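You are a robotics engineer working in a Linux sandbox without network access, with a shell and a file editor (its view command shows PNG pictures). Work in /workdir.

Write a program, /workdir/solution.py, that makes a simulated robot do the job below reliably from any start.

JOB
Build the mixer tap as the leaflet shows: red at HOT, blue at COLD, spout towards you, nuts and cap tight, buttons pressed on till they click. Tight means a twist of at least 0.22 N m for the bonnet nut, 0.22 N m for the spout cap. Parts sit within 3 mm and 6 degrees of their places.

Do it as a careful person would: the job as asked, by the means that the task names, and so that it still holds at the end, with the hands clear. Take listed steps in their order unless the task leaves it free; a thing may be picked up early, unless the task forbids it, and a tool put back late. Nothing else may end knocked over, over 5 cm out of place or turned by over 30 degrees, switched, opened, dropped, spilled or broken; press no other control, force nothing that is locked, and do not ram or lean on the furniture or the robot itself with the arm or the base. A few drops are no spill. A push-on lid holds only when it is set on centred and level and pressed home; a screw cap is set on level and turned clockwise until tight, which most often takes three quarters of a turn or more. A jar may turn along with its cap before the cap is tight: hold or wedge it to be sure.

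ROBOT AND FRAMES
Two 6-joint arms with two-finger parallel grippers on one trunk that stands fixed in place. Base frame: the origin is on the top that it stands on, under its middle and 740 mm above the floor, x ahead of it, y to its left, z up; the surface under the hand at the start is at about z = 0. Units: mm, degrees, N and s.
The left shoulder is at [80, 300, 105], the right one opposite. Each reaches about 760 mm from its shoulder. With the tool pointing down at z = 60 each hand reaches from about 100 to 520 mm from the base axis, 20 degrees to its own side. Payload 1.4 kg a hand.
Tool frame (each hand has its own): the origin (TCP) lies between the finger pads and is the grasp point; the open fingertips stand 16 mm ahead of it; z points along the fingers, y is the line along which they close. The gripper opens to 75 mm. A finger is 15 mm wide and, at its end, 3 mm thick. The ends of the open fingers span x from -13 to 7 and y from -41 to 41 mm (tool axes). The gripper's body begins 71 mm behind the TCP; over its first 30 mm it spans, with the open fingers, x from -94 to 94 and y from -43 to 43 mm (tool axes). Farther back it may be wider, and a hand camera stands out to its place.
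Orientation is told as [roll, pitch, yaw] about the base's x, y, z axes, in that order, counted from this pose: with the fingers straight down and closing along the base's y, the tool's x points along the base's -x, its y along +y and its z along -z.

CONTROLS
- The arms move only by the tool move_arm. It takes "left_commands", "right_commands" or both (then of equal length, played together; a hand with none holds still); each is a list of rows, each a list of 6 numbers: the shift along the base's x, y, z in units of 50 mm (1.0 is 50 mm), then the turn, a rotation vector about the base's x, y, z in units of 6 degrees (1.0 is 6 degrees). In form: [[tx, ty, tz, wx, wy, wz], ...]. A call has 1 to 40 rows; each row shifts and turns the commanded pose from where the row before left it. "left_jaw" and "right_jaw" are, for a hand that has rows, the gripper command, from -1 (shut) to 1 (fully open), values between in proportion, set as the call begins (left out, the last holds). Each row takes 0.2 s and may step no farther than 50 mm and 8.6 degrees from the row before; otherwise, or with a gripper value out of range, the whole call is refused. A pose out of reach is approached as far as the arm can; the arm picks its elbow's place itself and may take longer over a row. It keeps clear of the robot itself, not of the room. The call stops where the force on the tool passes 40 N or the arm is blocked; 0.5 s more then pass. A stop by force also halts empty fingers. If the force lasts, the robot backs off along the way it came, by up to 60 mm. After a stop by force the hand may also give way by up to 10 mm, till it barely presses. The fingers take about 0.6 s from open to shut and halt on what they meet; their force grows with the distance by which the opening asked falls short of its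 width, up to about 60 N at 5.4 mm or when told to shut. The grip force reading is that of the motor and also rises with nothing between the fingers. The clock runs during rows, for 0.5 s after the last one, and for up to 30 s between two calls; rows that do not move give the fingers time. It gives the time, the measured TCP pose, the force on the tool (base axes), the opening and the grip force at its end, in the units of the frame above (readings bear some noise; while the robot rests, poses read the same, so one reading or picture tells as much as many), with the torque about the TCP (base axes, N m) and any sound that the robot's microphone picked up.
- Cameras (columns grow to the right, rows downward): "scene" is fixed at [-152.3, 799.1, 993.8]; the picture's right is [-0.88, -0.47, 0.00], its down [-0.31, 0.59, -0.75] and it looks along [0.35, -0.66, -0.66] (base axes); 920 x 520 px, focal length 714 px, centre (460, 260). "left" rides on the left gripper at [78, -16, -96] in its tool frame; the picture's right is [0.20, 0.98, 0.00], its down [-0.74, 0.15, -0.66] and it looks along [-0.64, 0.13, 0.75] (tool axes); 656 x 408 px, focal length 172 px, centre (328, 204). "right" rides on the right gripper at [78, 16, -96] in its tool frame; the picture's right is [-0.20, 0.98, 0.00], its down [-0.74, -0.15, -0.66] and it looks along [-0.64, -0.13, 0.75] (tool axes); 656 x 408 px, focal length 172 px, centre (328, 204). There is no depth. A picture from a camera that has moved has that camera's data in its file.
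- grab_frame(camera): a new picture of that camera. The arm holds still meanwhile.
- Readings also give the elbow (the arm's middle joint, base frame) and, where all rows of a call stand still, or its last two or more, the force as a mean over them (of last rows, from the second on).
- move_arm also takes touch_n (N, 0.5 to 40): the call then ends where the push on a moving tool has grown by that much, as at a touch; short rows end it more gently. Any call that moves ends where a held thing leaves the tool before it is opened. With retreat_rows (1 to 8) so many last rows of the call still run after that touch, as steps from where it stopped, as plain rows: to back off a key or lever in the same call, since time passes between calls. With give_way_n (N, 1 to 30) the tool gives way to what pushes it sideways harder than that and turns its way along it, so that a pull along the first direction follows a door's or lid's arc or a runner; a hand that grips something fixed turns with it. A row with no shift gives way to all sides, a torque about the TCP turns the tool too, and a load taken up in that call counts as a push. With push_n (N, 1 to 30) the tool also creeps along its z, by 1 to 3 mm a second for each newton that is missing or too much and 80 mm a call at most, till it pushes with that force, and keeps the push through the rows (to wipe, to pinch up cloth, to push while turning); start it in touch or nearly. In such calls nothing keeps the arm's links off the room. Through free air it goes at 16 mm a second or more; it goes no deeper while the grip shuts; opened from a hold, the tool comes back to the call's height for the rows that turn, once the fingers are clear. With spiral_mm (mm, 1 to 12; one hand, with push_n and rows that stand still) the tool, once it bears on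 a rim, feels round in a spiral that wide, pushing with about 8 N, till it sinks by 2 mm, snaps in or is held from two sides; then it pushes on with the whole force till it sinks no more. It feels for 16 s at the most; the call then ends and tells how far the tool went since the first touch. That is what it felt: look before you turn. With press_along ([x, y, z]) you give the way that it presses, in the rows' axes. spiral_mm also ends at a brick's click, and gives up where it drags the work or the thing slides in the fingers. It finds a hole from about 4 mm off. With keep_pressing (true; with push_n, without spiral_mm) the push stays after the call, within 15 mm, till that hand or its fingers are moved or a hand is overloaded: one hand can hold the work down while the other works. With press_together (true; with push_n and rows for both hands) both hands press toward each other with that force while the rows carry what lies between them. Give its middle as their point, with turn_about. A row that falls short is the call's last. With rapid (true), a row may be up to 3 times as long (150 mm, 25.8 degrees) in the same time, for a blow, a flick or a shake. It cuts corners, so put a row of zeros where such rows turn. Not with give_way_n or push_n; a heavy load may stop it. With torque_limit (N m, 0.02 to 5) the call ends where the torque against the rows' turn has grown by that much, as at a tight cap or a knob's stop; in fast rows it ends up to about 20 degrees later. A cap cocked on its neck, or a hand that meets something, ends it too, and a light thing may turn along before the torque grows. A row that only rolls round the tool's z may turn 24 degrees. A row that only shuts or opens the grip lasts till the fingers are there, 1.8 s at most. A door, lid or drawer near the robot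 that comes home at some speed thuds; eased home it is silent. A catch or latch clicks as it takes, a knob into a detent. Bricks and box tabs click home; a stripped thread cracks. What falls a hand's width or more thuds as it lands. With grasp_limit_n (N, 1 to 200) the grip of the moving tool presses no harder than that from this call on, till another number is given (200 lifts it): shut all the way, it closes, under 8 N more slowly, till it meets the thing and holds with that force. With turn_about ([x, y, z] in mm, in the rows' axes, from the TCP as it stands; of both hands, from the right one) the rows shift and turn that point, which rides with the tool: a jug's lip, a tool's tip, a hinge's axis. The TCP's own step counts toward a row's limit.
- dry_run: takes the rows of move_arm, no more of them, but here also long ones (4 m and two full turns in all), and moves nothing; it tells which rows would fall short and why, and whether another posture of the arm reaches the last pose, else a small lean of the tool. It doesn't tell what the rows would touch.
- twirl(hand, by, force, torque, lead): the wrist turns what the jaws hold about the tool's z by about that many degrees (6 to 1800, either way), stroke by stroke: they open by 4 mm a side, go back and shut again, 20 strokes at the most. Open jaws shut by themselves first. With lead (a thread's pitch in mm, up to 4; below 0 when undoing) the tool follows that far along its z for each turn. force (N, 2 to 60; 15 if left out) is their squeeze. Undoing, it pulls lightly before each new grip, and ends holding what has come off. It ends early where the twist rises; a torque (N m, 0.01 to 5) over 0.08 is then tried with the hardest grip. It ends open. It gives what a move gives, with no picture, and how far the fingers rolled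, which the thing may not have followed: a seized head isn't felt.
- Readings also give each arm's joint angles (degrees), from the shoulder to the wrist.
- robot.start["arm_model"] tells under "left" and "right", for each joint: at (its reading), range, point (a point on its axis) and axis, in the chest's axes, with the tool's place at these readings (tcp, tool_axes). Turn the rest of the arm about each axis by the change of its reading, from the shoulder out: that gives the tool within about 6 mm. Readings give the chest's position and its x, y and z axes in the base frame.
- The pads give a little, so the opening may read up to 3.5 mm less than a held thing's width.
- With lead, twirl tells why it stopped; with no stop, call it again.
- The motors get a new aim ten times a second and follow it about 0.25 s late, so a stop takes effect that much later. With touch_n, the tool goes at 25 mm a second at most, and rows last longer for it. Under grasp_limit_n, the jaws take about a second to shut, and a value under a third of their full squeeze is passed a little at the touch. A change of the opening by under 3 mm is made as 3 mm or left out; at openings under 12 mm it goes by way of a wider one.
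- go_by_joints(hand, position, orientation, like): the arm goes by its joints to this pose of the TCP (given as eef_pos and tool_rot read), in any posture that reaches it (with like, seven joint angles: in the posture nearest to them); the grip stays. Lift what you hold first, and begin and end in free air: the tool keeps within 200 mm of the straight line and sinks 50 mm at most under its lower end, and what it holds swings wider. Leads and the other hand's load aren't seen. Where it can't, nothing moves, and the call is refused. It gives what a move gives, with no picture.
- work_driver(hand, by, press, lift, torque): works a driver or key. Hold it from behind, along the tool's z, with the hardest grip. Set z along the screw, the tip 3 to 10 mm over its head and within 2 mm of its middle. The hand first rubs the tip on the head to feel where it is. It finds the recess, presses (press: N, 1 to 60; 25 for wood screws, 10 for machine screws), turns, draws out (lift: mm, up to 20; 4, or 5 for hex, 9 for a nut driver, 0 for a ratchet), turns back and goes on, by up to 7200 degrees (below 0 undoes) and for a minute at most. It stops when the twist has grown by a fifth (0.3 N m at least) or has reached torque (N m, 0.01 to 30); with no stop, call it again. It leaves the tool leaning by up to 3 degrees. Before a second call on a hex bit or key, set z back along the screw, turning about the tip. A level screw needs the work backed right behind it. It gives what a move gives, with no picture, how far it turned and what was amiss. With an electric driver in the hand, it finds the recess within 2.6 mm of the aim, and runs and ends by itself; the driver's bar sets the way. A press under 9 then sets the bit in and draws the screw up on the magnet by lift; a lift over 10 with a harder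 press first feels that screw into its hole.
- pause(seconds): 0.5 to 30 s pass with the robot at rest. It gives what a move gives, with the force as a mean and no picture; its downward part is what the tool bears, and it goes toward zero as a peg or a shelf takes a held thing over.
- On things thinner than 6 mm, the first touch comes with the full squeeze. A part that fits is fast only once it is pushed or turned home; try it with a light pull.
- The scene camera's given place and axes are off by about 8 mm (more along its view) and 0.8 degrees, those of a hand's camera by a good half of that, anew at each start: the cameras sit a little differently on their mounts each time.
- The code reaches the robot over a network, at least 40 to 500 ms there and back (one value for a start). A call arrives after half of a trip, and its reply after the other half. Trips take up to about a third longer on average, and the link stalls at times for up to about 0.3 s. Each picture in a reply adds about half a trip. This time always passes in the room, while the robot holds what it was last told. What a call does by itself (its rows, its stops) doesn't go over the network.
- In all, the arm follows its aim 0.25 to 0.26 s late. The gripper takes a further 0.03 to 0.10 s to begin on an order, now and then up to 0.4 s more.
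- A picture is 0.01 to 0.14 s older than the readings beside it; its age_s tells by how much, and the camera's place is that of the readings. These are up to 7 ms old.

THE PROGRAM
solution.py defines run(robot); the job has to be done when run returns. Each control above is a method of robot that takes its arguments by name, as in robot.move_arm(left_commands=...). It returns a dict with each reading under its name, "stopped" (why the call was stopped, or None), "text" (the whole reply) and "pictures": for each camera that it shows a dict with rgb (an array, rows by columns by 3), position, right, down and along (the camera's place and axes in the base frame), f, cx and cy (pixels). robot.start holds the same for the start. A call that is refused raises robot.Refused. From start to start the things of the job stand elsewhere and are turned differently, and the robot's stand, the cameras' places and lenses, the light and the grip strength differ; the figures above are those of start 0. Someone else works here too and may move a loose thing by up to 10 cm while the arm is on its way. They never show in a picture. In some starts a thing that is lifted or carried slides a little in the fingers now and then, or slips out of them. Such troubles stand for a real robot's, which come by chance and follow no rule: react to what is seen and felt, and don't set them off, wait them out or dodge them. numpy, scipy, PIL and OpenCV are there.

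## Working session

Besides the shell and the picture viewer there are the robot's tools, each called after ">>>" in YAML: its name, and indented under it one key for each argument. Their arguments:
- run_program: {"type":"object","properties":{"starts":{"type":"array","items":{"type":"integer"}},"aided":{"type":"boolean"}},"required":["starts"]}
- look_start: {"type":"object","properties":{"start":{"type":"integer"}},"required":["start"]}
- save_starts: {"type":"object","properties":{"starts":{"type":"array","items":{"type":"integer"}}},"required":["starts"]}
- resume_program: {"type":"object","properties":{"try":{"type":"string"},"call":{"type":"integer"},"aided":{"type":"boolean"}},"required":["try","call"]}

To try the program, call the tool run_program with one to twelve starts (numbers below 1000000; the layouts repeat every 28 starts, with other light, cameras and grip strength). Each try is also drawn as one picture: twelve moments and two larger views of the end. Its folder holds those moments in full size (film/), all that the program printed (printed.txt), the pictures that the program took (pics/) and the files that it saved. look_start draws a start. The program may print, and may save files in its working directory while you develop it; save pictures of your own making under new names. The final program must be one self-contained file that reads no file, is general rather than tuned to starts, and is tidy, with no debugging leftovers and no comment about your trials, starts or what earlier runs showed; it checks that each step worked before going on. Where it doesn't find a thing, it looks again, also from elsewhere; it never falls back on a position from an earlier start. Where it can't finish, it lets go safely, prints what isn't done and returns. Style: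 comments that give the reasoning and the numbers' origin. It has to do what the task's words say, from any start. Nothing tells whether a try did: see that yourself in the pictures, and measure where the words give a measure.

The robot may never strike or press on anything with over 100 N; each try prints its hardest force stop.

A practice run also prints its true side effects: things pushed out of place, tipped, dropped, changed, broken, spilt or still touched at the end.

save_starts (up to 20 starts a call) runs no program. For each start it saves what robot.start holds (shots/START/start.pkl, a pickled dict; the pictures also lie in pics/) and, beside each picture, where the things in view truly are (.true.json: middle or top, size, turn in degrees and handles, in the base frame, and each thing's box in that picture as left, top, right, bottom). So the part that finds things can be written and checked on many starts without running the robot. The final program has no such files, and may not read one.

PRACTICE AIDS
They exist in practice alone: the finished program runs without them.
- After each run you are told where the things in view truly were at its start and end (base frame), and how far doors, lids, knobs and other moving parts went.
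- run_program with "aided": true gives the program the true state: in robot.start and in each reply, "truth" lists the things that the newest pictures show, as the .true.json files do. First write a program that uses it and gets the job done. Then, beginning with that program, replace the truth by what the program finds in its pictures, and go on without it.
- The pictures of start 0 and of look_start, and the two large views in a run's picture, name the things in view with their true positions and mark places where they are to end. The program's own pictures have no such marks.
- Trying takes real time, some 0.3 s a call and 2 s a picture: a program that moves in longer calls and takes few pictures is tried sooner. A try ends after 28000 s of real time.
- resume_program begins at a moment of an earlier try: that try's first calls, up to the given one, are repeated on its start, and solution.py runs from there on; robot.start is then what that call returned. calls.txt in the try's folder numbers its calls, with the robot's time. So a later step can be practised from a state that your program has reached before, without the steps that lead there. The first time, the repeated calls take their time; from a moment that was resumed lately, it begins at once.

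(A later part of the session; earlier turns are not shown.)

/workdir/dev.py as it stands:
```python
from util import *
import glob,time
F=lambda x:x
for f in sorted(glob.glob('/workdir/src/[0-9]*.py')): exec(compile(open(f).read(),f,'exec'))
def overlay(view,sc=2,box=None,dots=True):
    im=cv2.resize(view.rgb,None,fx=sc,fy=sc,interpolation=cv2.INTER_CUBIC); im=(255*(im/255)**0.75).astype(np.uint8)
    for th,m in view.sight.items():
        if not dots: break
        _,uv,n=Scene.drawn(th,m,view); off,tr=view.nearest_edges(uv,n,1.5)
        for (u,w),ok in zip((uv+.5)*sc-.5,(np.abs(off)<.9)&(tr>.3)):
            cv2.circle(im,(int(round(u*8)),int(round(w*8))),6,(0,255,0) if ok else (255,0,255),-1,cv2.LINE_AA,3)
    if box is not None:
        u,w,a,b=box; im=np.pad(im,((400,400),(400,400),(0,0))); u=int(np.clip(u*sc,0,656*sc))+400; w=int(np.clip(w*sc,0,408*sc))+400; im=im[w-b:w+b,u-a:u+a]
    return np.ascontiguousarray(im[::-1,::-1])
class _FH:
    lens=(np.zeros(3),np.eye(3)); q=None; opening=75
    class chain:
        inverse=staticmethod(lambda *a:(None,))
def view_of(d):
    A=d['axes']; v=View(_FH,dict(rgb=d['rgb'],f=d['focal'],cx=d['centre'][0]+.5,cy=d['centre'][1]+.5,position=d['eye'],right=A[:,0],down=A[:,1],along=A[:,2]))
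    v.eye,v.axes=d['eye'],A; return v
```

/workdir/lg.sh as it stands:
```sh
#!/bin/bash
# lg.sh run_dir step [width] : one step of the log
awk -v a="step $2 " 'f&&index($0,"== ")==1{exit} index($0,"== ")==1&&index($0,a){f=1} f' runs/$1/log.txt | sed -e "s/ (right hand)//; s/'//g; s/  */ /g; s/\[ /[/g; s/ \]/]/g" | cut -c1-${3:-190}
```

```bash
cd /workdir; ./lg.sh 015_start38 18 230 | tail -120 | cut -c1-220
```

```text
 1555 #756 r mount/tighten 0 {hand: right, by: 110, force: 25, torque: 0.35, lead: 2} tcp [2. 1.7 124.7] yaw -64 F [1.5 -0.3 0.1] w 60.8 g 0.0 fingers rolled: 110.0 strokes: 2
 LOOK 15 mount/tighten spout cap sup 0.91 at [0.1 0. 102.1] tilt [-0.3 0.3] hd -0.0 sw -0.12 {tap knob: 0.27}
 1563 #758 r tighten/settle 32 tcp [3.5 -0.1 123.2] F [2. 1. 1.3] w 60.8 g 0.0
 1564 #759 r tighten/settle 3 tcp [-1.1 0.5 123.6] F [1.6 0. -0.1] w 60.8 g 0.0
 1566 #760 r tighten/settle 3 tcp [-0.8 0.3 123.4] F [0.2 0.4 -0.8] w 60.8 g 0.1
 1574 #761 r mount/tighten 0 {hand: right, by: 110, force: 25, torque: 0.35, lead: 2} tcp [2.8 1.6 124.1] yaw -65 F [0.8 0.3 0.6] w 60.8 g 0.1 fingers rolled: 110.0 strokes: 2
 LOOK 16 mount/tighten spout cap sup 0.89 at [0.1 0. 101.6] tilt [-0.3 0.3] hd -0.0 sw -0.12 {tap knob: 0.24, spout: 0.4}
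 1582 #763 r tighten/settle 32 tcp [2.3 -1. 122.8] F [1.4 0.1 0.5] w 60.8 g 0.0
 1583 #764 r tighten/settle 3 tcp [-1. -0.6 122.7] F [0.4 -0.7 0.] w 60.8 g 0.1
 1585 #765 r tighten/settle 3 tcp [-1.1 -0.4 122.8] F [1.2 0.6 -0.1] w 60.8 g 0.1
 1593 #766 r mount/tighten 0 {hand: right, by: 110, force: 25, torque: 0.35, lead: 2} tcp [2.3 1.7 124.1] yaw -65 F [1.4 1.2 1.3] w 60.8 g 0.0 fingers rolled: 110.0 strokes: 2
 LOOK 17 mount/tighten spout cap sup 0.92 at [0. -0.1 101.] tilt [-0.2 0.4] hd -0.0 sw -0.12 {tap knob: 0.3}
 1601 #768 r tighten/settle 32 tcp [2.2 -0.3 121.7] F [1.4 0.2 -0.1] w 60.8 g 0.1
 1602 #769 r tighten/settle 3 tcp [0.1 0.9 122.1] F [2.4 0.2 1.2] w 60.8 g 0.0
 1604 #770 r tighten/settle 3 tcp [0.6 0.4 121.8] F [-0.4 0.1 1.] w 60.8 g 0.2
 1612 #771 r mount/tighten 0 {hand: right, by: 110, force: 25, torque: 0.35, lead: 2} tcp [2.4 0.3 122.9] yaw -64 F [1.3 0.2 0.1] w 61.2 g 0.2 fingers rolled: 110.0 strokes: 2
 LOOK 18 mount/tighten spout cap sup 0.88 at [-0. 0.1 100.6] tilt [-0.2 0.4] hd -0.0 sw -0.12 {tap knob: 0.39, spout: 0.38}
 1620 #773 r tighten/settle 32 tcp [1.6 1.3 121.] F [1.4 0.1 0.2] w 61.2 g 0.1
 1621 #774 r tighten/settle 3 tcp [-0.2 -0.7 121.5] F [0.7 0.9 0.4] w 61.2 g 0.2
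 1629 #775 r mount/tighten 0 {hand: right, by: 110, force: 25, torque: 0.35, lead: 2} tcp [2.5 2.4 123.2] yaw -64 F [0.9 0.6 0.3] w 60.5 g 0.0 fingers rolled: 110.0 strokes: 2
 LOOK 19 mount/tighten spout cap sup 0.84 at [0.1 0.1 100.1] tilt [-0.3 0.4] hd -0.0 sw -0.12 {tap knob: 0.32, spout: 0.33}
 1637 #777 r tighten/settle 32 tcp [2.6 0. 120.8] F [2. 0.9 0.4] w 60.5 g 0.0
 1639 #778 r tighten/settle 3 tcp [0. -0.9 120.8] F [1.6 0.4 -0.1] w 60.5 g 0.1
 1640 #779 r tighten/settle 3 tcp [-0.1 0.3 120.9] F [1.8 0.6 0.9] w 60.5 g 0.0
 1648 #780 r mount/tighten 0 {hand: right, by: 110, force: 25, torque: 0.35, lead: 2} tcp [1.7 1. 121.8] yaw -64 F [1. 0.2 -0.3] w 61.2 g 0.0 fingers rolled: 110.0 strokes: 2
 LOOK 20 mount/tighten spout cap sup 0.9 at [-0. 0.1 99.7] tilt [-0.2 0.4] hd -0.0 sw -0.11 {tap knob: 0.3, spout: 0.39}
 1656 #782 r tighten/settle 32 tcp [3.1 1. 120.1] F [0.7 -0.4 0.8] w 61.2 g 0.0
 1658 #783 r tighten/settle 3 tcp [0.9 1.6 120.9] F [1.6 1.6 -0.1] w 61.2 g 0.0
 1659 #784 r tighten/settle 3 tcp [0.3 0.8 121.] F [1. 0.3 0.4] w 61.2 g 0.1
 1668 #785 r mount/tighten 0 {hand: right, by: 110, force: 25, torque: 0.35, lead: 2} tcp [0.5 2.7 121.6] yaw -64 F [-0.3 0.6 0.3] w 60.8 g 0.0 fingers rolled: 110.0 strokes: 2
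 LOOK 21 mount/tighten spout cap sup 0.9 at [0. 0.2 99.2] tilt [-0.2 0.3] hd -0.0 sw -0.11 {tap knob: 0.34, spout: 0.4}
 1676 #787 r tighten/settle 32 tcp [2.2 0.5 120.3] F [-0.2 1.3 0.] w 60.8 g 0.0
 1677 #788 r tighten/settle 3 tcp [0.9 0.2 120.8] F [1.2 0.8 0.2] w 60.8 g 0.1
 1678 #789 r tighten/settle 3 tcp [0.9 0.2 120.8] F [1.4 0.3 0.1] w 60.8 g 0.1
 1687 #790 r mount/tighten 0 {hand: right, by: 110, force: 25, torque: 0.35, lead: 2} tcp [1.8 1.7 121.1] yaw -64 F [0.7 0.5 0.5] w 60.8 g 0.0 fingers rolled: 110.0 strokes: 2
 LOOK 22 mount/tighten spout cap sup 0.92 at [-0.1 0.1 98.9] tilt [-0.2 0.4] hd -0.0 sw -0.11 {tap knob: 0.34, spout: 0.34}
 1695 #792 r tighten/settle 32 tcp [1.9 -0.4 119.9] F [1.7 0.7 -0.1] w 60.8 g 0.1
 1696 #793 r tighten/settle 3 tcp [0.4 -0.1 120.2] F [1.6 0.8 0.4] w 60.8 g 0.1
 1711 #794 r mount/tighten 0 {hand: right, by: 110, force: 25, torque: 0.35, lead: 2} tcp [0.2 0.1 119.3] yaw 20 F [-0.5 -0.3 1.3] w 61.6 g 0.0 fingers rolled: 5.0 strokes: 2 stopped: the twist at the wrist rose to the t
 LOOK 23 mount/tighten spout cap sup 0.86 at [-0.1 0.1 98.9] tilt [-0.3 0.] hd -0.0 sw -0.10 
 1726 #796 r mount/tighten 0 {hand: right, by: 110, force: 25, torque: 0.35, lead: 2} tcp [0.3 0.2 119.3] yaw 14 F [-1.5 -0.9 0.2] w 60.5 g 0.0 fingers rolled: 0.0 strokes: 2 stopped: the twist at the wrist rose to the t
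 LOOK 24 mount/tighten spout cap sup 0.78 at [-0.1 0.2 98.8] tilt [-0.4 0.] hd -0.0 sw -0.10 {base plate: 0.36}
 1728 #798 r tighten/withdraw 5 tcp [-0.1 -0.4 144.6] F [-1. -0.6 -0.5] w 60.5 g 0.0
 1731 #799 r travel/travel 10 {right_jaw: 0.07} tcp [-110.7 -0.8 144.4] F [1.3 0.6 0.7] w 40.3 g 0.1
 LOOK 25 straighten/spout_heading spout cap sup 0.87 at [-0.1 0.2 98.8] tilt [-0.4 0.1] hd -0.0 sw -0.10 
 1734 #801 r travel/travel 7 {right_jaw: 0.07} tcp [-109. 5.3 145.3] F [-0.7 -1.7 -0.4] w 40.3 g 0.0
 LOOK 26 swivel/spout_heading spout cap sup 0.85 at [-0.1 0.2 98.8] tilt [-0.4 0.1] hd -0.0 sw -0.10 
 1736 #803 r straighten/swivel 6 tcp [-109.7 5. 118.] F [1.1 0.6 0.4] w 40.3 g 0.0
 1739 #804 r straighten/swivel 5 {right_jaw: -0.48} tcp [-109.7 5.3 118.2] F [0.3 0.1 0.6] w 19.4 g 0.2
 1740 #805 r straighten/swivel 4 tcp [-109.5 3.7 118.1] F [0.8 1.6 0.3] w 19.4 g 1.2
 1742 #806 r swivel/settle 3 tcp [-109.7 3. 118.2] F [-0.9 1.6 -2.2] w 19.4 g 1.5
 1743 #807 r swivel/settle 3 tcp [-109.6 2.7 118.3] F [-1.6 2.6 -2.5] w 19.4 g 1.5
 1745 #808 r swivel/settle 3 tcp [-110. 3. 118.3] F [-0.5 2.7 -2.1] w 19.8 g 1.6
 1746 #809 r straighten/swivel 4 {right_jaw: 0.07} tcp [-110.8 -3.4 118.6] F [0.4 0.6 -0.3] w 39.6 g 0.0
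 1748 #810 r straighten/swivel 5 tcp [-112.7 -6.2 145.4] F [-0.3 -0.8 -1.2] w 39.6 g 0.1
 LOOK 27 straighten/swivel spout cap sup 0.88 at [-0.1 0.1 98.8] tilt [-0.5 0.1] hd -0.0 sw -0.10 {spout: 0.38}
 1751 #812 r travel/travel 7 {right_jaw: 0.07} tcp [-109.2 1.1 145.5] F [0. -0.6 -0.5] w 39.6 g 0.0
 LOOK 28 straighten/spout_heading spout cap sup 0.86 at [-0.1 0.1 98.9] tilt [-0.5 0.1] hd -0.0 sw -0.10 
 1754 #814 r travel/travel 7 {right_jaw: 0.07} tcp [-109.8 2.6 145.9] F [0.4 0.4 0.5] w 39.6 g 0.0
 LOOK 29 swivel/spout_heading spout cap sup 0.8 at [-0.1 0.1 98.9] tilt [-0.5 0.1] hd -0.0 sw -0.10 
 1756 #816 r swivel/settle 3 tcp [-109.2 3.6 146.1] F [0.4 -0.1 1.1] w 39.6 g 0.1
 1758 #817 r straighten/swivel 6 tcp [-109.2 4.1 118.] F [0.2 0.5 0.8] w 39.6 g 0.1
 1760 #818 r straighten/swivel 5 {right_jaw: -0.48} tcp [-109.2 4.3 117.9] F [-0.5 -0.4 -0.4] w 19.8 g 0.0
 1762 #819 r straighten/swivel 4 tcp [-109.1 2.8 118.1] F [-1.1 1.6 -1.7] w 19.8 g 0.8
 1763 #820 r swivel/settle 3 tcp [-109.2 2.1 118.1] F [-1.9 1.8 -2.3] w 19.8 g 1.1
 1765 #821 r swivel/settle 3 tcp [-109.2 2.1 118.3] F [-0.3 0.7 -1.1] w 19.8 g 1.3
 1766 #822 r swivel/settle 3 tcp [-109. 2.1 118.6] F [-1.1 1.7 -0.9] w 19.8 g 0.9
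 1768 #823 r straighten/swivel 4 {right_jaw: 0.07} tcp [-110.3 -2.7 119.] F [1.1 0.6 -0.2] w 40.0 g 0.1
 1770 #824 r straighten/swivel 5 tcp [-112. -4.8 145.9] F [-0.5 -0.5 -0.7] w 40.0 g 0.0
 LOOK 30 straighten/swivel spout cap sup 0.87 at [-0.1 0.1 98.9] tilt [-0.5 0.1] hd -0.0 sw -0.11 
 1772 #826 r travel/travel 7 {right_jaw: 0.07} tcp [-110.8 1.9 145.] F [-0.6 -0.8 0.3] w 40.0 g 0.1
 LOOK 31 straighten/spout_heading spout cap sup 0.82 at [-0.1 0.1 98.9] tilt [-0.5 0.1] hd -0.0 sw -0.10 
 1775 #828 r travel/travel 7 {right_jaw: 0.07} tcp [-109.8 2.8 145.7] F [0.2 -0.3 -1.1] w 40.0 g 0.1
 LOOK 32 swivel/spout_heading spout cap sup 0.86 at [-0.1 0.1 98.9] tilt [-0.5 0.1] hd -0.0 sw -0.10 
 1778 #830 r straighten/swivel 6 tcp [-109.6 2.7 119.1] F [1.2 0. 0.6] w 40.0 g 0.0
 1780 #831 r straighten/swivel 5 {right_jaw: -0.48} tcp [-109.6 3.9 118.3] F [0.7 1. -1.4] w 19.8 g 0.3
 1782 #832 r straighten/swivel 4 tcp [-109.3 2.2 118.4] F [0.1 2.4 1.2] w 19.8 g 0.4
 1783 #833 r swivel/settle 3 tcp [-110. 2.4 118.7] F [-0.3 1.6 -2.] w 19.8 g 0.2
 1784 #834 r swivel/settle 3 tcp [-109.6 2. 118.6] F [-0.1 1.9 -0.4] w 19.8 g 0.9
 1786 #835 r swivel/settle 3 tcp [-110. 2.2 118.2] F [-1.1 1.2 -0.7] w 19.8 g 0.4
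 1788 #836 r straighten/swivel 4 {right_jaw: 0.07} tcp [-110.5 -2.7 118.5] F [-0.2 0.7 -0.3] w 40.0 g 0.0
 1790 #837 r straighten/swivel 5 tcp [-113. -4.6 145.8] F [-1. 0. -1.4] w 40.0 g 0.0
 LOOK 33 straighten/swivel spout cap sup 0.88 at [-0.1 0.1 98.9] tilt [-0.5 0.1] hd -0.0 sw -0.10 
 1792 #839 r travel/travel 7 {right_jaw: 0.07} tcp [-110.3 1.1 145.2] F [-0.8 -1.4 0.2] w 40.0 g 0.0
 LOOK 34 straighten/spout_heading spout cap sup 0.85 at [-0.1 0. 98.9] tilt [-0.5 0.2] hd -0.0 sw -0.10 
 1795 #841 r travel/travel 7 {right_jaw: 0.07} tcp [-110. 1.7 145.6] F [0. -0.2 -0.9] w 40.0 g 0.0
 LOOK 35 swivel/spout_heading spout cap sup 0.83 at [-0.1 0. 98.9] tilt [-0.4 0.2] hd -0.0 sw -0.10 
 1797 #843 r swivel/settle 3 tcp [-109.7 3.2 145.6] F [1.2 0.3 0.6] w 40.0 g 0.2
 1799 #844 r straighten/swivel 6 tcp [-109.3 4. 118.3] F [0.6 0.1 -0.5] w 40.0 g 0.1
 1801 #845 r straighten/swivel 5 {right_jaw: -0.48} tcp [-108.9 4.3 117.8] F [-0.3 -0.5 0.1] w 19.8 g 0.0
 1803 #846 r straighten/swivel 4 tcp [-108.8 2.1 118.3] F [0.2 1.7 0.1] w 20.2 g 0.9
 1804 #847 r swivel/settle 3 tcp [-109.2 1.7 118.7] F [2.4 3.1 0.8] w 20.2 g 0.7
 1806 #848 r swivel/settle 3 tcp [-109.4 1.6 118.6] F [-1.2 0.5 0.2] w 20.2 g 0.9
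 1807 #849 r swivel/settle 3 tcp [-109.4 1.6 118.6] F [-0.7 0.9 -0.1] w 20.2 g 1.0
 1809 #850 r straighten/swivel 4 {right_jaw: 0.07} tcp [-111.3 -2.4 119.] F [0. -0.3 -0.6] w 40.0 g 0.0
 1811 #851 r straighten/swivel 5 tcp [-112.7 -4. 146.2] F [-1.4 0. -0.3] w 40.0 g 0.0
 LOOK 36 straighten/swivel spout cap sup 0.88 at [-0.1 0. 98.9] tilt [-0.4 0.2] hd -0.0 sw -0.10 
!! Trouble: the spout does not stay to the front.
 1814 #853 r travel/travel 7 {right_jaw: 0.07} tcp [-110.1 2.5 145.1] F [-0.1 -0.6 -1.2] w 40.0 g 0.1
 LOOK 37 straighten/spout_heading spout cap sup 0.79 at [-0.2 0. 99.] tilt [-0.4 0.2] hd -0.0 sw -0.10 
 1819 #855 r travel/travel 20 {right_jaw: 0.65} tcp [-0.4 -2.4 142.7] F [-0.2 0.2 1.3] w 61.9 g 0.0
 LOOK 38 tighten/approach spout cap sup 0.79 at [0.1 0. 98.8] tilt [-0.1 -0.1] hd 0.0 sw -0.08 {tap knob: 0.22, spout: 0.39}
 1822 #857 r tighten/approach 5 tcp [-0.4 -1.2 121.3] F [0.1 -0.3 1.1] w 61.9 g 0.2
 LOOK 39 tighten/approach spout cap sup 0.9 at [0.1 0. 98.7] tilt [-0.1 -0.2] hd 0.0 sw -0.09 {tap knob: 0.22}
 1824 #859 r approach/settle 3 tcp [-0.3 -0.3 117.2] F [-0.1 -0.3 0.5] w 61.9 g 0.1
 1825 #860 r tighten/settle 3 tcp [-1. -0.7 119.5] F [-0.7 -0.9 -0.3] w 61.9 g 0.0
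 1826 #861 r tighten/settle 3 tcp [0. 1. 119.7] F [-1. -0.7 -0.3] w 61.9 g 0.0
 1828 #862 r tighten/settle 3 tcp [-0.3 -0.1 119.] F [1. 0.1 0.5] w 61.9 g 0.0
 1842 #863 r mount/tighten 0 {hand: right, by: 110, force: 25, torque: 0.35, lead: 2} tcp [0.5 1.8 119.2] yaw 71 F [0.2 -0.9 0.3] w 60.8 g 0.0 fingers rolled: 4.0 strokes: 2 stopped: the twist at the wrist rose to the to
 LOOK 40 mount/tighten spout cap sup 0.84 at [-0.1 0.1 98.7] tilt [-0.1 -0.5] hd 0.0 sw -0.09 {tap knob: 0.32, spout: 0.35}
 1845 #865 r tighten/settle 8 tcp [-0.4 -2.1 119.2] F [1.1 -0.6 0.] w 60.8 g 0.0
 1847 #866 r tighten/settle 3 tcp [-1.3 -0.4 119.9] F [-1.3 -0.2 -0.5] w 60.8 g 0.1
 1848 #867 r tighten/settle 3 tcp [-0.1 -1.1 120.] F [-0.4 -0.2 0.5] w 60.8 g 0.0
 1862 #868 r mount/tighten 0 {hand: right, by: 110, force: 25, torque: 0.35, lead: 2} tcp [0.7 0.2 120.4] yaw 70 F [0.2 -0.1 0.2] w 60.8 g 0.1 fingers rolled: 4.0 strokes: 2 stopped: the twist at the wrist rose to the to
 LOOK 41 mount/tighten spout cap sup 0.79 at [-0.1 0.1 98.6] tilt [-0.1 -0.4] hd 0.0 sw -0.09 {tap knob: 0.38, spout: 0.33}
 1865 #870 r tighten/withdraw 5 tcp [-0.5 -0.3 143.1] F [0.5 0.1 -0.5] w 60.8 g 0.0
 1869 #871 r travel/travel 17 {right_jaw: 0.07} tcp [-110.1 3.1 145.4] F [1.3 0.5 0.9] w 39.6 g 0.2
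 LOOK 42 straighten/spout_heading spout cap sup 0.83 at [-0.1 0.1 98.7] tilt [-0.1 -0.3] hd 0.0 sw -0.09 
 1873 #873 r finish/park 11 tcp [-91.8 -112.9 158.7] F [-0.2 0.1 -0.2] w 39.6 g 0.0
END real 1802s [(base plate, array([0. , 0.2, 30.8])), (deck cover, array([-0.4, -0.4, 34.9])), (valve seat, array([-0., -100., 38.])), (valve seat, array([0., 100., 38.])), (hot cartridge, array([0.5, 100. , 47.3])), (c
```

```bash
cd /workdir; cat src/20_shapes*; cat smoke.py
```

```text
# ---------------------------------------------------------------------------- shapes

class Solid:
    """A convex lump that hides what lies behind it and stands in the hand's way."""

    def __init__(self, corners):
        self.corners = np.array(corners, float)
        self.hull = ConvexHull(self.corners)
        self.planes = np.unique(self.hull.equations.round(4), axis=0)
        self.middle = self.corners.mean(0)
        self.radius = np.linalg.norm(self.corners - self.middle, axis=1).max()

    def surface(self, step=7):
        """Points all over the lump, about so many mm apart."""
        points = []
        for triangle in self.corners[self.hull.simplices]:
            n = int(np.ptp(triangle, axis=0).max() / step * 1.5) + 1
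            shares = [(i, j, n - i - j) for i in range(n + 1) for j in range(n + 1 - i)]
            points.append(np.array(shares) @ triangle / n)
        points = np.vstack(points)
        kept = np.unique(np.floor(points / step), axis=0, return_index=True)[1]
        return np.vstack([self.corners, points[kept]])

    def hides(self, points, eye, grow):
        """Which lines of sight pass through the lump when it is grown by so many mm each."""
        rays, aim = eye - points, self.middle - eye
        miss = aim @ aim - (rays @ aim) ** 2 / (rays * rays).sum(1)
        near = np.flatnonzero(miss < (self.radius + 3) ** 2)
        hidden = np.zeros(len(points), bool)
        if len(near):
            normals = self.planes[:, :3].T
            slope = rays[near] @ normals + 1e-9
            cut = (grow[near, None] - self.planes[:, 3] - points[near] @ normals) / slope
            enter = np.where(slope < 0, cut, 0).max(1)
            hidden[near] = np.maximum(enter, 0) < np.where(slope > 0, cut, 1).min(1)
        return hidden


def circle(radius, z, x=0.0, y=0.0, count=16, arc=(0, 360)):
    angles = (arc[0] + (arc[1] - arc[0]) * (np.arange(count) + 0.5) / count) * RAD
    return np.c_[x + radius * np.cos(angles), y + radius * np.sin(angles), np.full(count, z)]


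class Shape:
    """A thing's edges, solids and colours in its own frame, z up from its foot.

    Edges of one patch number lie close together, so that a small error of the camera's
    pose shifts them in the picture as one; patch -1 serves only for the last, fine fit."""

    def __init__(self):
        self.marks = np.zeros((0, 7))  # point, tangent and patch of each edge sample
        self.rods, self.solids, self.skin = [], [], []

    def mark(self, points, tangents, patch):
        rows = np.c_[points, np.broadcast_to(tangents, points.shape), np.full(len(points), patch)]
        self.marks = np.vstack([self.marks, rows])
        return self

    def line(self, a, b, patch=-1, step=5):
        a, b = np.array(a, float), np.array(b, float)
        length = np.linalg.norm(b - a)
        shares = np.linspace(0, 1, max(3, round(length / step)) + 2)[1:-1, None]
        return self.mark(a + (b - a) * shares, (b - a) / length, patch)

    def rim(self, radius, z, x=0.0, y=0.0, patch=0, arc=(0, 360)):
        count = max(4, round((6 + 1.5 * round(radius)) * (arc[1] - arc[0]) / 360))
        points = circle(radius, z, x, y, count, arc)
        return self.mark(points, np.cross(UP, points - (x, y, z)) / radius, patch)

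    def rod(self, a, b, radius, end_radius=None, patch=0, outline=True):
        """A cylinder or cone; where its outline lies depends on the eye."""
        a, b = np.array(a, float), np.array(b, float)
        end_radius = end_radius or radius
        if outline:
            self.rods.append((a, b, radius, end_radius, patch))
        ring = circle(1, 0) @ aligning(UP, b - a).T
        return self.solid(np.vstack([a + radius * ring, b + end_radius * ring]))

    def drum(self, radius, foot, top, top_radius=None, x=0.0, y=0.0, patch=0, outline=True):
        return self.rod((x, y, foot), (x, y, top), radius, top_radius, patch, outline)

    def solid(self, corners):
        self.solids.append(Solid(corners))
        return self

    def box(self, xs, ys, zs):
        return self.solid([(x, y, z) for x in xs for y in ys for z in zs])

    def paint(self, colour, points, weight=1.0):
        """These points have that colour; with a weight below zero, they have not."""
        self.skin += [(colour, np.array(point, float), weight / len(points)) for point in points]
        return self

    @cached_property
    def middle(self):
        return self.marks[:, :3].mean(0)

    @cached_property
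    def size(self):
        return np.linalg.norm(self.marks[:, :3] - self.middle, axis=1).mean()

    @cached_property
    def cloud(self):
        return np.vstack([solid.surface(7 if solid.radius < 80 else 12) for solid in self.solids])

    @cached_property
    def top(self):
        return self.cloud[:, 2].max()

    def summit(self, p, R):
        """The height that it reaches round its own axis when it has the pose p, R."""
        return p[2] + (self.cloud[np.linalg.norm(self.cloud[:, :2], axis=1) < 35] @ R[2]).max()

    def edges(self, eye):
        """The edge samples as seen from a point of the thing's frame, hidden ones too."""
        found = [self.marks]
        for a, b, radius, end_radius, patch in self.rods:
            length = np.linalg.norm(b - a)
            axis = (b - a) / length
            level = (eye - a) @ axis
            out = eye - a - level * axis
            gap = np.linalg.norm(out) + 1e-6
            cos = np.clip((radius + (end_radius - radius) * level / length) / gap, -1, 1)
            shares = np.linspace(0, 1, max(2, round(length / 4)) + 2)[1:-1, None]
            for sin in np.sqrt(1 - cos * cos) * np.array([-1, 1]):
                side = (cos * out + sin * np.cross(axis, out)) / gap
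                along = b - a + (end_radius - radius) * side
                steady = np.r_[along / np.linalg.norm(along), patch]
                found.append(np.c_[a + radius * side + shares * along,
                                   np.tile(steady, (len(shares), 1))])
        return np.vstack(found)


@lru_cache(None)
def hand_shape(side, opening):
    """The gripper in its tool frame, measured in its own camera's pictures.

    Each finger is a wedge on a bar, with a straight side towards the camera. The two differ a
    little, and the left gripper is the mirror image of the right one."""
    shape = Shape()
    for sign, (back_low, back_high), shoulder in ((-1, (-11.6, -46.9), (5.1, 24.0, -67.0)),
                                                  (1, (-15.1, -39.4), (7.0, 25.1, -59.0))):
        def at(x, out, z):
            return x, side * sign * (opening / 2 + out), z
        ridge = [at(7.5, 1.4, 15), at(7.2, 6.7, -13.2), at(6.1, 23.0, -49.1), at(*shoulder)]
        for a, b in zip(ridge, ridge[1:]):
            shape.line(a, b, patch=0 if sign < 0 else 1, step=3)
        shape.line(at(5.7, 0.3, 15.5), at(5.7, 2.3, 15.5), patch=0 if sign < 0 else 1)
        shape.line(at(back_low, 0, 8), at(back_high, 0, -40), patch=0 if sign < 0 else 1)
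        back = [at(back_low, 0, 8), at(back_high, 0, -40), at(back_high, 8, -40)]
        tip = [at(x, out, 15.5) for x in (-7, 6.5) for out in (0, 2)]
        shape.solid(tip + back[:1] + ridge[:2] + [at(7, 0, -13), at(-27, 0, -13), at(-27, 4, -13)])
        shape.solid(ridge[1:] + back[1:] + [at(7, 0, -13), at(-27, 0, -13), at(-27, 4, -13),
                                            at(7, 0, -68), at(-70, 0, -68), at(-70, 20, -68)])
        shape.solid([at(x, out, z) for x in (-96, -50) for out in (0, 25) for z in (-54, -70)])
    return shape.box((-94, 8), (-46, 46), (-200, -69))
# runs solution.py against an ideal arm whose cameras draw the program's own belief; catches coding slips only
import sys,os,pickle,runpy,numpy as np,cv2,copy
from scipy.spatial.transform import Rotation as Ro
run,k=sys.argv[1],int(sys.argv[2]) if len(sys.argv)>2 else -1
os.makedirs('/tmp/smoke',exist_ok=True); os.chdir('/tmp/smoke')
G=runpy.run_path('/workdir/solution.py'); G=G['Arm'].send.__globals__
class Fake:
    class Refused(Exception): pass
    def __init__(s,start,reply):
        s.start=start; s.r={a:copy.deepcopy(b) for a,b in reply.items() if a not in('pictures','arm_model')}; s.n=0; s.job=None
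        s.ch={h:G['Chain'](start['arm_model'][h],np.array(start['chest position'])) for h in('left','right')}
    def pose(s,h): return np.array(s.r[h+'_eef_pos']),Ro.from_euler('xyz',s.r[h+'_tool_rot'],degrees=True).as_matrix()
    def move_arm(s,**a):
        s.r['text']='heard: snap' if 'push_n' in a else ''; s.r['stopped']=None
        for h in('left','right'):
            if h+'_commands' not in a: continue
            assert 1<=len(a[h+'_commands'])<=40
            p,R=s.pose(h); q=np.array(s.r[h+'_joint angles'])
            for row in a[h+'_commands']:
                row=np.array(row,float); assert np.linalg.norm(row[:3])<=1 and np.linalg.norm(row[3:])*6<=8.6
                p=p+row[:3]*50; R=G['turn'](row[3:]*6)@R; q[G['JOINTS']]=s.ch[h].inverse(p,R@G['TOOL_DOWN'],q[G['JOINTS']])[0]; s.r['t']+=.2
            s.r[h+'_eef_pos']=list(p); s.r[h+'_tool_rot']=list(Ro.from_matrix(R).as_euler('xyz',degrees=True)); s.r[h+'_joint angles']=list(q)
            if h+'_jaw' in a:
                w=(a[h+'_jaw']+1)*37.5; s.r[h+'_finger_force']=0
                if w==0 and a.get('grasp_limit_n',0)>20: w=G['KINDS'][G['DEV']['part'].name].width-1.5; s.r[h+'_finger_force']=38
                s.r[h+'_gripper_width']=w
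        return copy.deepcopy(s.r)
    def twirl(s,**a): return dict(s.r,text='the twist at the wrist rose to the torque asked for')
    def pause(s,**a): return s.r
    def grab_frame(s,camera):
        s.n+=1
        if k<0 and s.n<=15: rgb=pickle.load(open(f'/workdir/runs/{run}/ov/{s.n}.pkl','rb'))['rgb']
        arm=getattr(G['DEV']['job'],camera); p,R=arm.read; A=R@arm.lens[1]
        if k>=0 or s.n>15:
            rgb=np.full((408,656,3),(160,120,80),np.uint8); G['Scene'].support=lambda *a:.8; G['Scene'].swing=lambda *a:None
        return dict(text='',pictures={camera:dict(rgb=rgb,position=list(p+R@arm.lens[0]),right=A[:,0],down=A[:,1],along=A[:,2],f=172.,cx=328.,cy=204.)})
if k<0:
    st=pickle.load(open(f"/workdir/shots/{int(run.split('start')[1])%28}/start.pkl",'rb')); G['run'](Fake(st,st))
else:
    S=pickle.load(open(f'/workdir/runs/{run}/state{k}.pkl','rb')); f=Fake(S['start'],S['arms'][0]['reply'])
    for a,b in S['arms'][1]['reply'].items():
        if a.startswith('left_'): f.r[a]=b
    j,k=G['_restore'](f,f'/workdir/runs/{run}/state{k}.pkl')
    G['_steps'](j,k,int(sys.argv[3]) if len(sys.argv)>3 else 19)
    if len(sys.argv)<=3: j.finish()
os.system("grep -E '^(==|!!|Trace|END|  File|[A-Za-z]*Error|  PLAN)' log.txt | cut -c1-170")
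```

```bash
cd /workdir; ./lg.sh 015_start38 18 200 | head -52 | cut -c1-170; cat sp1.py
```

```text
== spout cap 0.0 step 18 call 713 real 1116s
 PLAN right spout cap [158.8 -316.4 -0.4] [9.7 0. 310. 15.]
 1465 #714 r travel/travel 17 {right_jaw: 0.65} tcp [-162.6 -128.3 42.1] F [0.2 -0.6 1.1] w 61.9 g 0.2
 LOOK 1 take/approach spout cap sup 0.83 at [-163.1 -129.1 -0.4] tilt [0. 0.] hd -0.1 sw -0.07 {bonnet nut: 0.17}
 1467 #716 r take/approach 5 tcp [-162.4 -130. 20.9] F [-0.9 -0.2 0.7] w 61.9 g 0.0
 LOOK 2 take/approach spout cap sup 0.82 at [-163.1 -129. -0.4] tilt [0. 0.] hd -0.1 sw -0.06 {bonnet nut: 0.32}
 1469 #718 r approach/settle 3 tcp [-163. -128.8 18.5] F [-0.9 -1.1 0.7] w 61.9 g 0.1
 1471 #719 r place/take 5 {grasp_limit_n: 40, right_jaw: -1.0} tcp [-163. -128.8 17.7] F [-0.2 0. 0.6] w 40.0 g 37.0
 1473 #720 r place/take 4 tcp [-163.2 -128.6 32.2] F [-0.7 -0.5 -1.5] w 40.0 g 36.7 foot [-163.2 -128.7 14.1]
 LOOK 3 place/take spout cap sup 0.83 at [-163.9 -129.2 14.3] tilt [-1. 1.1] hd -0.2 sw -0.24 inhand [-0.3 -0.4 18.] 1.5 {bonnet nut: 0.18}
 1478 #722 r travel/travel 18 tcp [1.2 0.6 136.1] F [0.2 0.2 -0.1] w 40.0 g 37.1 foot [1.2 0.2 118.1]
 LOOK 4 place/insert spout cap sup 0.71 at [1. 0.2 118.2] tilt [-0.3 -0.2] hd 64.6 sw -0.23 inhand [-0.3 -0.4 18.] 1.6 
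 1480 #724 r align/settle 3 tcp [1.3 0.7 130.5] F [0.1 0.1 -0.1] w 40.0 g 36.6 foot [1.1 0.2 112.5]
 1481 #725 r align/settle 3 tcp [1.4 1. 129.4] F [1.3 0.6 0.2] w 40.0 g 36.4 foot [1.3 0.5 111.4]
 LOOK 5 insert/align spout cap sup 0.75 at [1.4 0.6 111.3] tilt [-0.1 -0.1] hd 65.0 sw -0.23 inhand [-0.3 -0.4 18.] 1.6 
 1483 #727 r align/settle 3 tcp [-0.6 0. 128.8] F [1.8 0. 0.] w 40.0 g 37.0 foot [-0.7 -0.5 110.8]
 1485 #728 r align/settle 3 tcp [0.5 0.7 129.7] F [1.7 0.8 0.3] w 40.0 g 36.5 foot [0.5 0.3 111.7]
 LOOK 6 insert/align spout cap sup 0.74 at [0.7 0.3 111.6] tilt [-0.1 -0.2] hd 65.0 sw -0.23 inhand [-0.3 -0.4 18.] 1.7 
 1487 #730 r align/settle 3 tcp [0.1 0.4 129.4] F [1.4 0.8 -0.6] w 40.0 g 36.4 foot [-0. -0.1 111.4]
 LOOK 7 insert/align spout cap sup 0.74 at [0.6 0.3 111.6] tilt [-0.1 -0.2] hd 65.0 sw -0.23 inhand [-0.3 -0.4 18.] 1.7 {base plate: 0.39}
 1489 #732 r insert/touch 6 {touch_n: 10} tcp [0.9 1.1 120.9] F [0.1 0.8 3.] w 40.0 g 37.0 foot [0.8 0.6 102.9]
 LOOK 8 insert/arrived spout cap sup 0.73 at [0.1 0. 103.4] tilt [-0.2 -0.1] hd 65.0 sw -0.23 inhand [-0.3 -0.4 18.] 1.9 
 1492 #734 r place/let_go 4 {right_jaw: 0.33} tcp [0.4 0.1 121.5] F [-0.1 -0.3 -0.2] w 50.0 g 0.0
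 1493 #735 r let_go/withdraw 5 tcp [-0.9 -0.1 149.9] F [-1. -0.7 -0.1] w 50.0 g 0.0
 LOOK 9 mount/place spout cap sup 0.82 at [-0.2 -0.1 104.2] tilt [-0.7 -0.1] hd 65.0 sw -0.16 {base plate: 0.17}
 1497 #737 r travel/travel 10 {right_jaw: 0.07} tcp [-112.5 0.5 147.3] F [1.8 0.7 0.4] w 40.0 g 0.1
 LOOK 10 straighten/spout_heading spout cap sup 0.89 at [-0.1 -0.1 103.8] tilt [-0.6 -0.] hd 65.0 sw -0.12 
 1501 #739 r travel/travel 13 {right_jaw: 0.65} tcp [0.8 0.3 146.9] F [-0.5 0.8 -0.6] w 61.9 g 0.1
 LOOK 11 tighten/approach spout cap sup 0.81 at [-0.1 -0.1 103.8] tilt [-0.2 -0.3] hd 0.0 sw -0.11 {bell cover: 0.37}
 1503 #741 r tighten/approach 5 tcp [1.2 -0.2 125.1] F [2.5 0.7 0.6] w 61.9 g 0.0
 LOOK 12 tighten/approach spout cap sup 0.76 at [-0. -0. 103.8] tilt [-0.3 -0.5] hd 0.0 sw -0.13 {bell cover: 0.39}
 1505 #743 r approach/settle 3 tcp [0.6 0.7 122.1] F [1.6 1.4 0.6] w 61.9 g 0.1
 1507 #744 r approach/settle 3 tcp [-0.1 -0.8 122.1] F [0.6 0.4 -0.4] w 61.9 g 0.0
 1508 #745 r tighten/settle 3 tcp [-0.5 0.3 124.9] F [-0.2 -1.2 -0.7] w 61.9 g 0.0
 1517 #746 r mount/tighten 0 {hand: right, by: 110, force: 25, torque: 0.35, lead: 2} tcp [1.4 0.4 126.2] yaw -65 F [1.7 0.4 0.9] w 61.2 g 0.1 fingers rolled: 110.0 strok
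 LOOK 13 mount/tighten spout cap sup 0.91 at [-0.1 0.1 103.3] tilt [-0.2 0.2] hd -0.0 sw -0.12 {tap knob: 0.3, spout: 0.4}
 1525 #748 r tighten/settle 32 tcp [0.3 1. 123.4] F [0.8 0.9 0.6] w 61.2 g 0.1
 1526 #749 r tighten/settle 3 tcp [1. -0.1 124.7] F [1.8 0.5 0.4] w 61.2 g 0.0
 1528 #750 r tighten/settle 3 tcp [-0.4 0.6 124.6] F [1.8 0.9 0.7] w 61.2 g 0.1
 1536 #751 r mount/tighten 0 {hand: right, by: 110, force: 25, torque: 0.35, lead: 2} tcp [2.6 2.2 125.4] yaw -65 F [0.7 0.2 -0.1] w 60.5 g 0.1 fingers rolled: 110.0 stro
 LOOK 14 mount/tighten spout cap sup 0.89 at [-0. 0.1 102.6] tilt [-0.3 0.3] hd -0.0 sw -0.12 {tap knob: 0.33}
 1544 #753 r tighten/settle 32 tcp [2.5 0.6 124.] F [0.3 0. -0.2] w 60.5 g 0.0
 1545 #754 r tighten/settle 3 tcp [-1.5 0.1 124.1] F [0.8 0.2 0.9] w 60.5 g 0.1
 1547 #755 r tighten/settle 3 tcp [-0.5 0.1 124.4] F [-1.3 -0.6 -0.5] w 60.5 g 0.0
 1555 #756 r mount/tighten 0 {hand: right, by: 110, force: 25, torque: 0.35, lead: 2} tcp [2. 1.7 124.7] yaw -64 F [1.5 -0.3 0.1] w 60.8 g 0.0 fingers rolled: 110.0 strok
 LOOK 15 mount/tighten spout cap sup 0.91 at [0.1 0. 102.1] tilt [-0.3 0.3] hd -0.0 sw -0.12 {tap knob: 0.27}
 1563 #758 r tighten/settle 32 tcp [3.5 -0.1 123.2] F [2. 1. 1.3] w 60.8 g 0.0
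 1564 #759 r tighten/settle 3 tcp [-1.1 0.5 123.6] F [1.6 0. -0.1] w 60.8 g 0.0
 1566 #760 r tighten/settle 3 tcp [-0.8 0.3 123.4] F [0.2 0.4 -0.8] w 60.8 g 0.1
 1574 #761 r mount/tighten 0 {hand: right, by: 110, force: 25, torque: 0.35, lead: 2} tcp [2.8 1.6 124.1] yaw -65 F [0.8 0.3 0.6] w 60.8 g 0.1 fingers rolled: 110.0 strok
 LOOK 16 mount/tighten spout cap sup 0.89 at [0.1 0. 101.6] tilt [-0.3 0.3] hd -0.0 sw -0.12 {tap knob: 0.24, spout: 0.4}
 1582 #763 r tighten/settle 32 tcp [2.3 -1. 122.8] F [1.4 0.1 0.5] w 60.8 g 0.0
from dev import *
import sys,re
def loadview(run,n):
    d=pickle.load(open(f'/workdir/runs/{run}/ov/{n}.pkl','rb'))
    v=View.__new__(View); v.rgb=d['rgb']; v.focal=d['focal']; v.centre=d['centre']; v.eye=d['eye']; v.axes=d['axes']
    rgb = cv2.GaussianBlur(v.rgb.astype(np.float32), (0, 0), 0.7)
    rgb *= 150 / np.percentile(rgb[::4, ::4].mean(2), 80)
    v.image = cv2.transform(rgb, np.array([[1 / 3] * 3, [1.5, -1.5, 0], [0, 1.5, -1.5]]))
    smooth = cv2.GaussianBlur(v.image, (0, 0), 0.6)
    gx, gy = cv2.Sobel(smooth, -1, 1, 0) / 8, cv2.Sobel(smooth, -1, 0, 1) / 8
    xx, yy, xy = (gx * gx).sum(2), (gy * gy).sum(2), (gx * gy).sum(2)
    v.grain = np.dstack([xx - yy, 2 * xy]) / (xx + yy + 25)[..., None]
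    return v,d
if __name__=='__main__':
  for run in sys.argv[1:]:
    txt=open(f'runs/{run}/log.txt').read(); txt=txt[txt.index('== spout 0.0'):]
    print(run)
    for n,who in re.findall(r'LOOK (\d+) (\S+)',txt):
        v,d=loadview(run,n)
        t=[t for t in d['things'] if t[0]=='spout'][0]; b=[t for t in d['things'] if t[0]=='body'][0]
        if t[3] or t[4] is None or np.linalg.norm((t[1]-b[1])[:2])>5: continue
        m=t[4][t[4][:,0]<-30]
        if len(m)<15: continue
        A=np.arange(-20,20.1,.5); S=[]
        for a in A:
            R=turn(a*UP)@t[2]; uv,nn=v.normals(m[:,:3]@R.T+t[1],m[:,3:6]@R.T); S.append(v.agreement(uv[None],nn[None]).mean())
        S=np.array(S); h=heading(t[2])-heading(b[2])
        if 'align' in who or 'insert' in who: continue
        print('  ',n,who,len(m),'belief %.1f best %.1f score %.2f'%(h,h+A[S.argmax()],S.max()),'2nd %.2f'%S[np.abs(A-A[S.argmax()])>3].max())
```

```bash
cd /workdir; export OMP_NUM_THREADS=1; sed -i "s/txt=txt\[txt.index('== spout 0.0'):\]/txt=txt[max(0,txt.find('== spout 0.0')):]/" sp1.py; python3 sp1.py 015_start38
```

```text
015_start38
   9 mount/place 37 belief 0.2 best 0.2 score 0.65 2nd 0.31
   10 straighten/spout_heading 78 belief 0.2 best 0.2 score 0.63 2nd 0.17
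   11 tighten/approach 45 belief 0.4 best 0.9 score 0.64 2nd 0.25
   12 tighten/approach 43 belief 0.4 best 0.9 score 0.64 2nd 0.24
   13 mount/tighten 69 belief 0.4 best -0.6 score 0.53 2nd 0.28
   14 mount/tighten 69 belief 0.4 best -0.6 score 0.53 2nd 0.26
   15 mount/tighten 68 belief 0.4 best -0.6 score 0.54 2nd 0.28
   16 mount/tighten 68 belief 0.4 best -0.6 score 0.54 2nd 0.27
   17 mount/tighten 68 belief 0.4 best -0.6 score 0.54 2nd 0.28
   18 mount/tighten 68 belief 0.4 best -0.6 score 0.56 2nd 0.27
   19 mount/tighten 68 belief 0.4 best -1.1 score 0.60 2nd 0.27
   20 mount/tighten 68 belief 0.4 best -1.6 score 0.63 2nd 0.28
   21 mount/tighten 68 belief 0.4 best -2.1 score 0.61 2nd 0.29
   22 mount/tighten 68 belief 0.4 best -1.6 score 0.60 2nd 0.30
   23 mount/tighten 34 belief 0.4 best -2.1 score 0.67 2nd 0.26
   24 mount/tighten 33 belief 0.4 best -1.6 score 0.67 2nd 0.30
   25 straighten/spout_heading 78 belief 0.4 best -2.1 score 0.70 2nd 0.14
   26 swivel/spout_heading 78 belief -2.2 best -2.2 score 0.65 2nd 0.19
   27 straighten/swivel 78 belief -0.0 best -2.0 score 0.66 2nd 0.14
   28 straighten/spout_heading 78 belief -1.8 best -2.3 score 0.67 2nd 0.19
   29 swivel/spout_heading 78 belief -2.4 best -2.4 score 0.67 2nd 0.17
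   30 straighten/swivel 78 belief -0.0 best -2.0 score 0.68 2nd 0.17
   31 straighten/spout_heading 78 belief -1.8 best -2.3 score 0.66 2nd 0.16
   32 swivel/spout_heading 78 belief -2.0 best -2.0 score 0.63 2nd 0.14
   33 straighten/swivel 78 belief -0.0 best -1.5 score 0.66 2nd 0.21
   34 straighten/spout_heading 78 belief -1.8 best -1.8 score 0.68 2nd 0.17
   35 swivel/spout_heading 78 belief -2.0 best -2.0 score 0.68 2nd 0.17
   36 straighten/swivel 78 belief -0.0 best -1.5 score 0.65 2nd 0.23
   37 straighten/spout_heading 78 belief -1.8 best -1.8 score 0.68 2nd 0.15
   38 tighten/approach 70 belief -1.6 best -2.1 score 0.69 2nd 0.25
   39 tighten/approach 66 belief -1.6 best -2.1 score 0.69 2nd 0.27
   40 mount/tighten 70 belief -1.6 best -2.6 score 0.59 2nd 0.18
   41 mount/tighten 70 belief -1.6 best -2.6 score 0.60 2nd 0.18
   42 straighten/spout_heading 78 belief -1.6 best -2.1 score 0.65 2nd 0.16
```

```bash
cd /workdir; grep -c swivel runs/014_start*/log.txt; grep -h -A0 "swivel" runs/014_start3[0-9]/log.txt | head -40 | sed -e "s/ (right hand)//; s/'//g; s/  */ /g" | cut -c1-170
```

```text
runs/014_start30/log.txt:0
runs/014_start32/log.txt:0
runs/014_start33/log.txt:0
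runs/014_start34/log.txt:0
runs/014_start36/log.txt:0
runs/014_start37/log.txt:0
runs/014_start38/log.txt:0
runs/014_start39/log.txt:0
runs/014_start41/log.txt:0
runs/014_start42/log.txt:0
runs/014_start43/log.txt:0
runs/014_start44/log.txt:0
```

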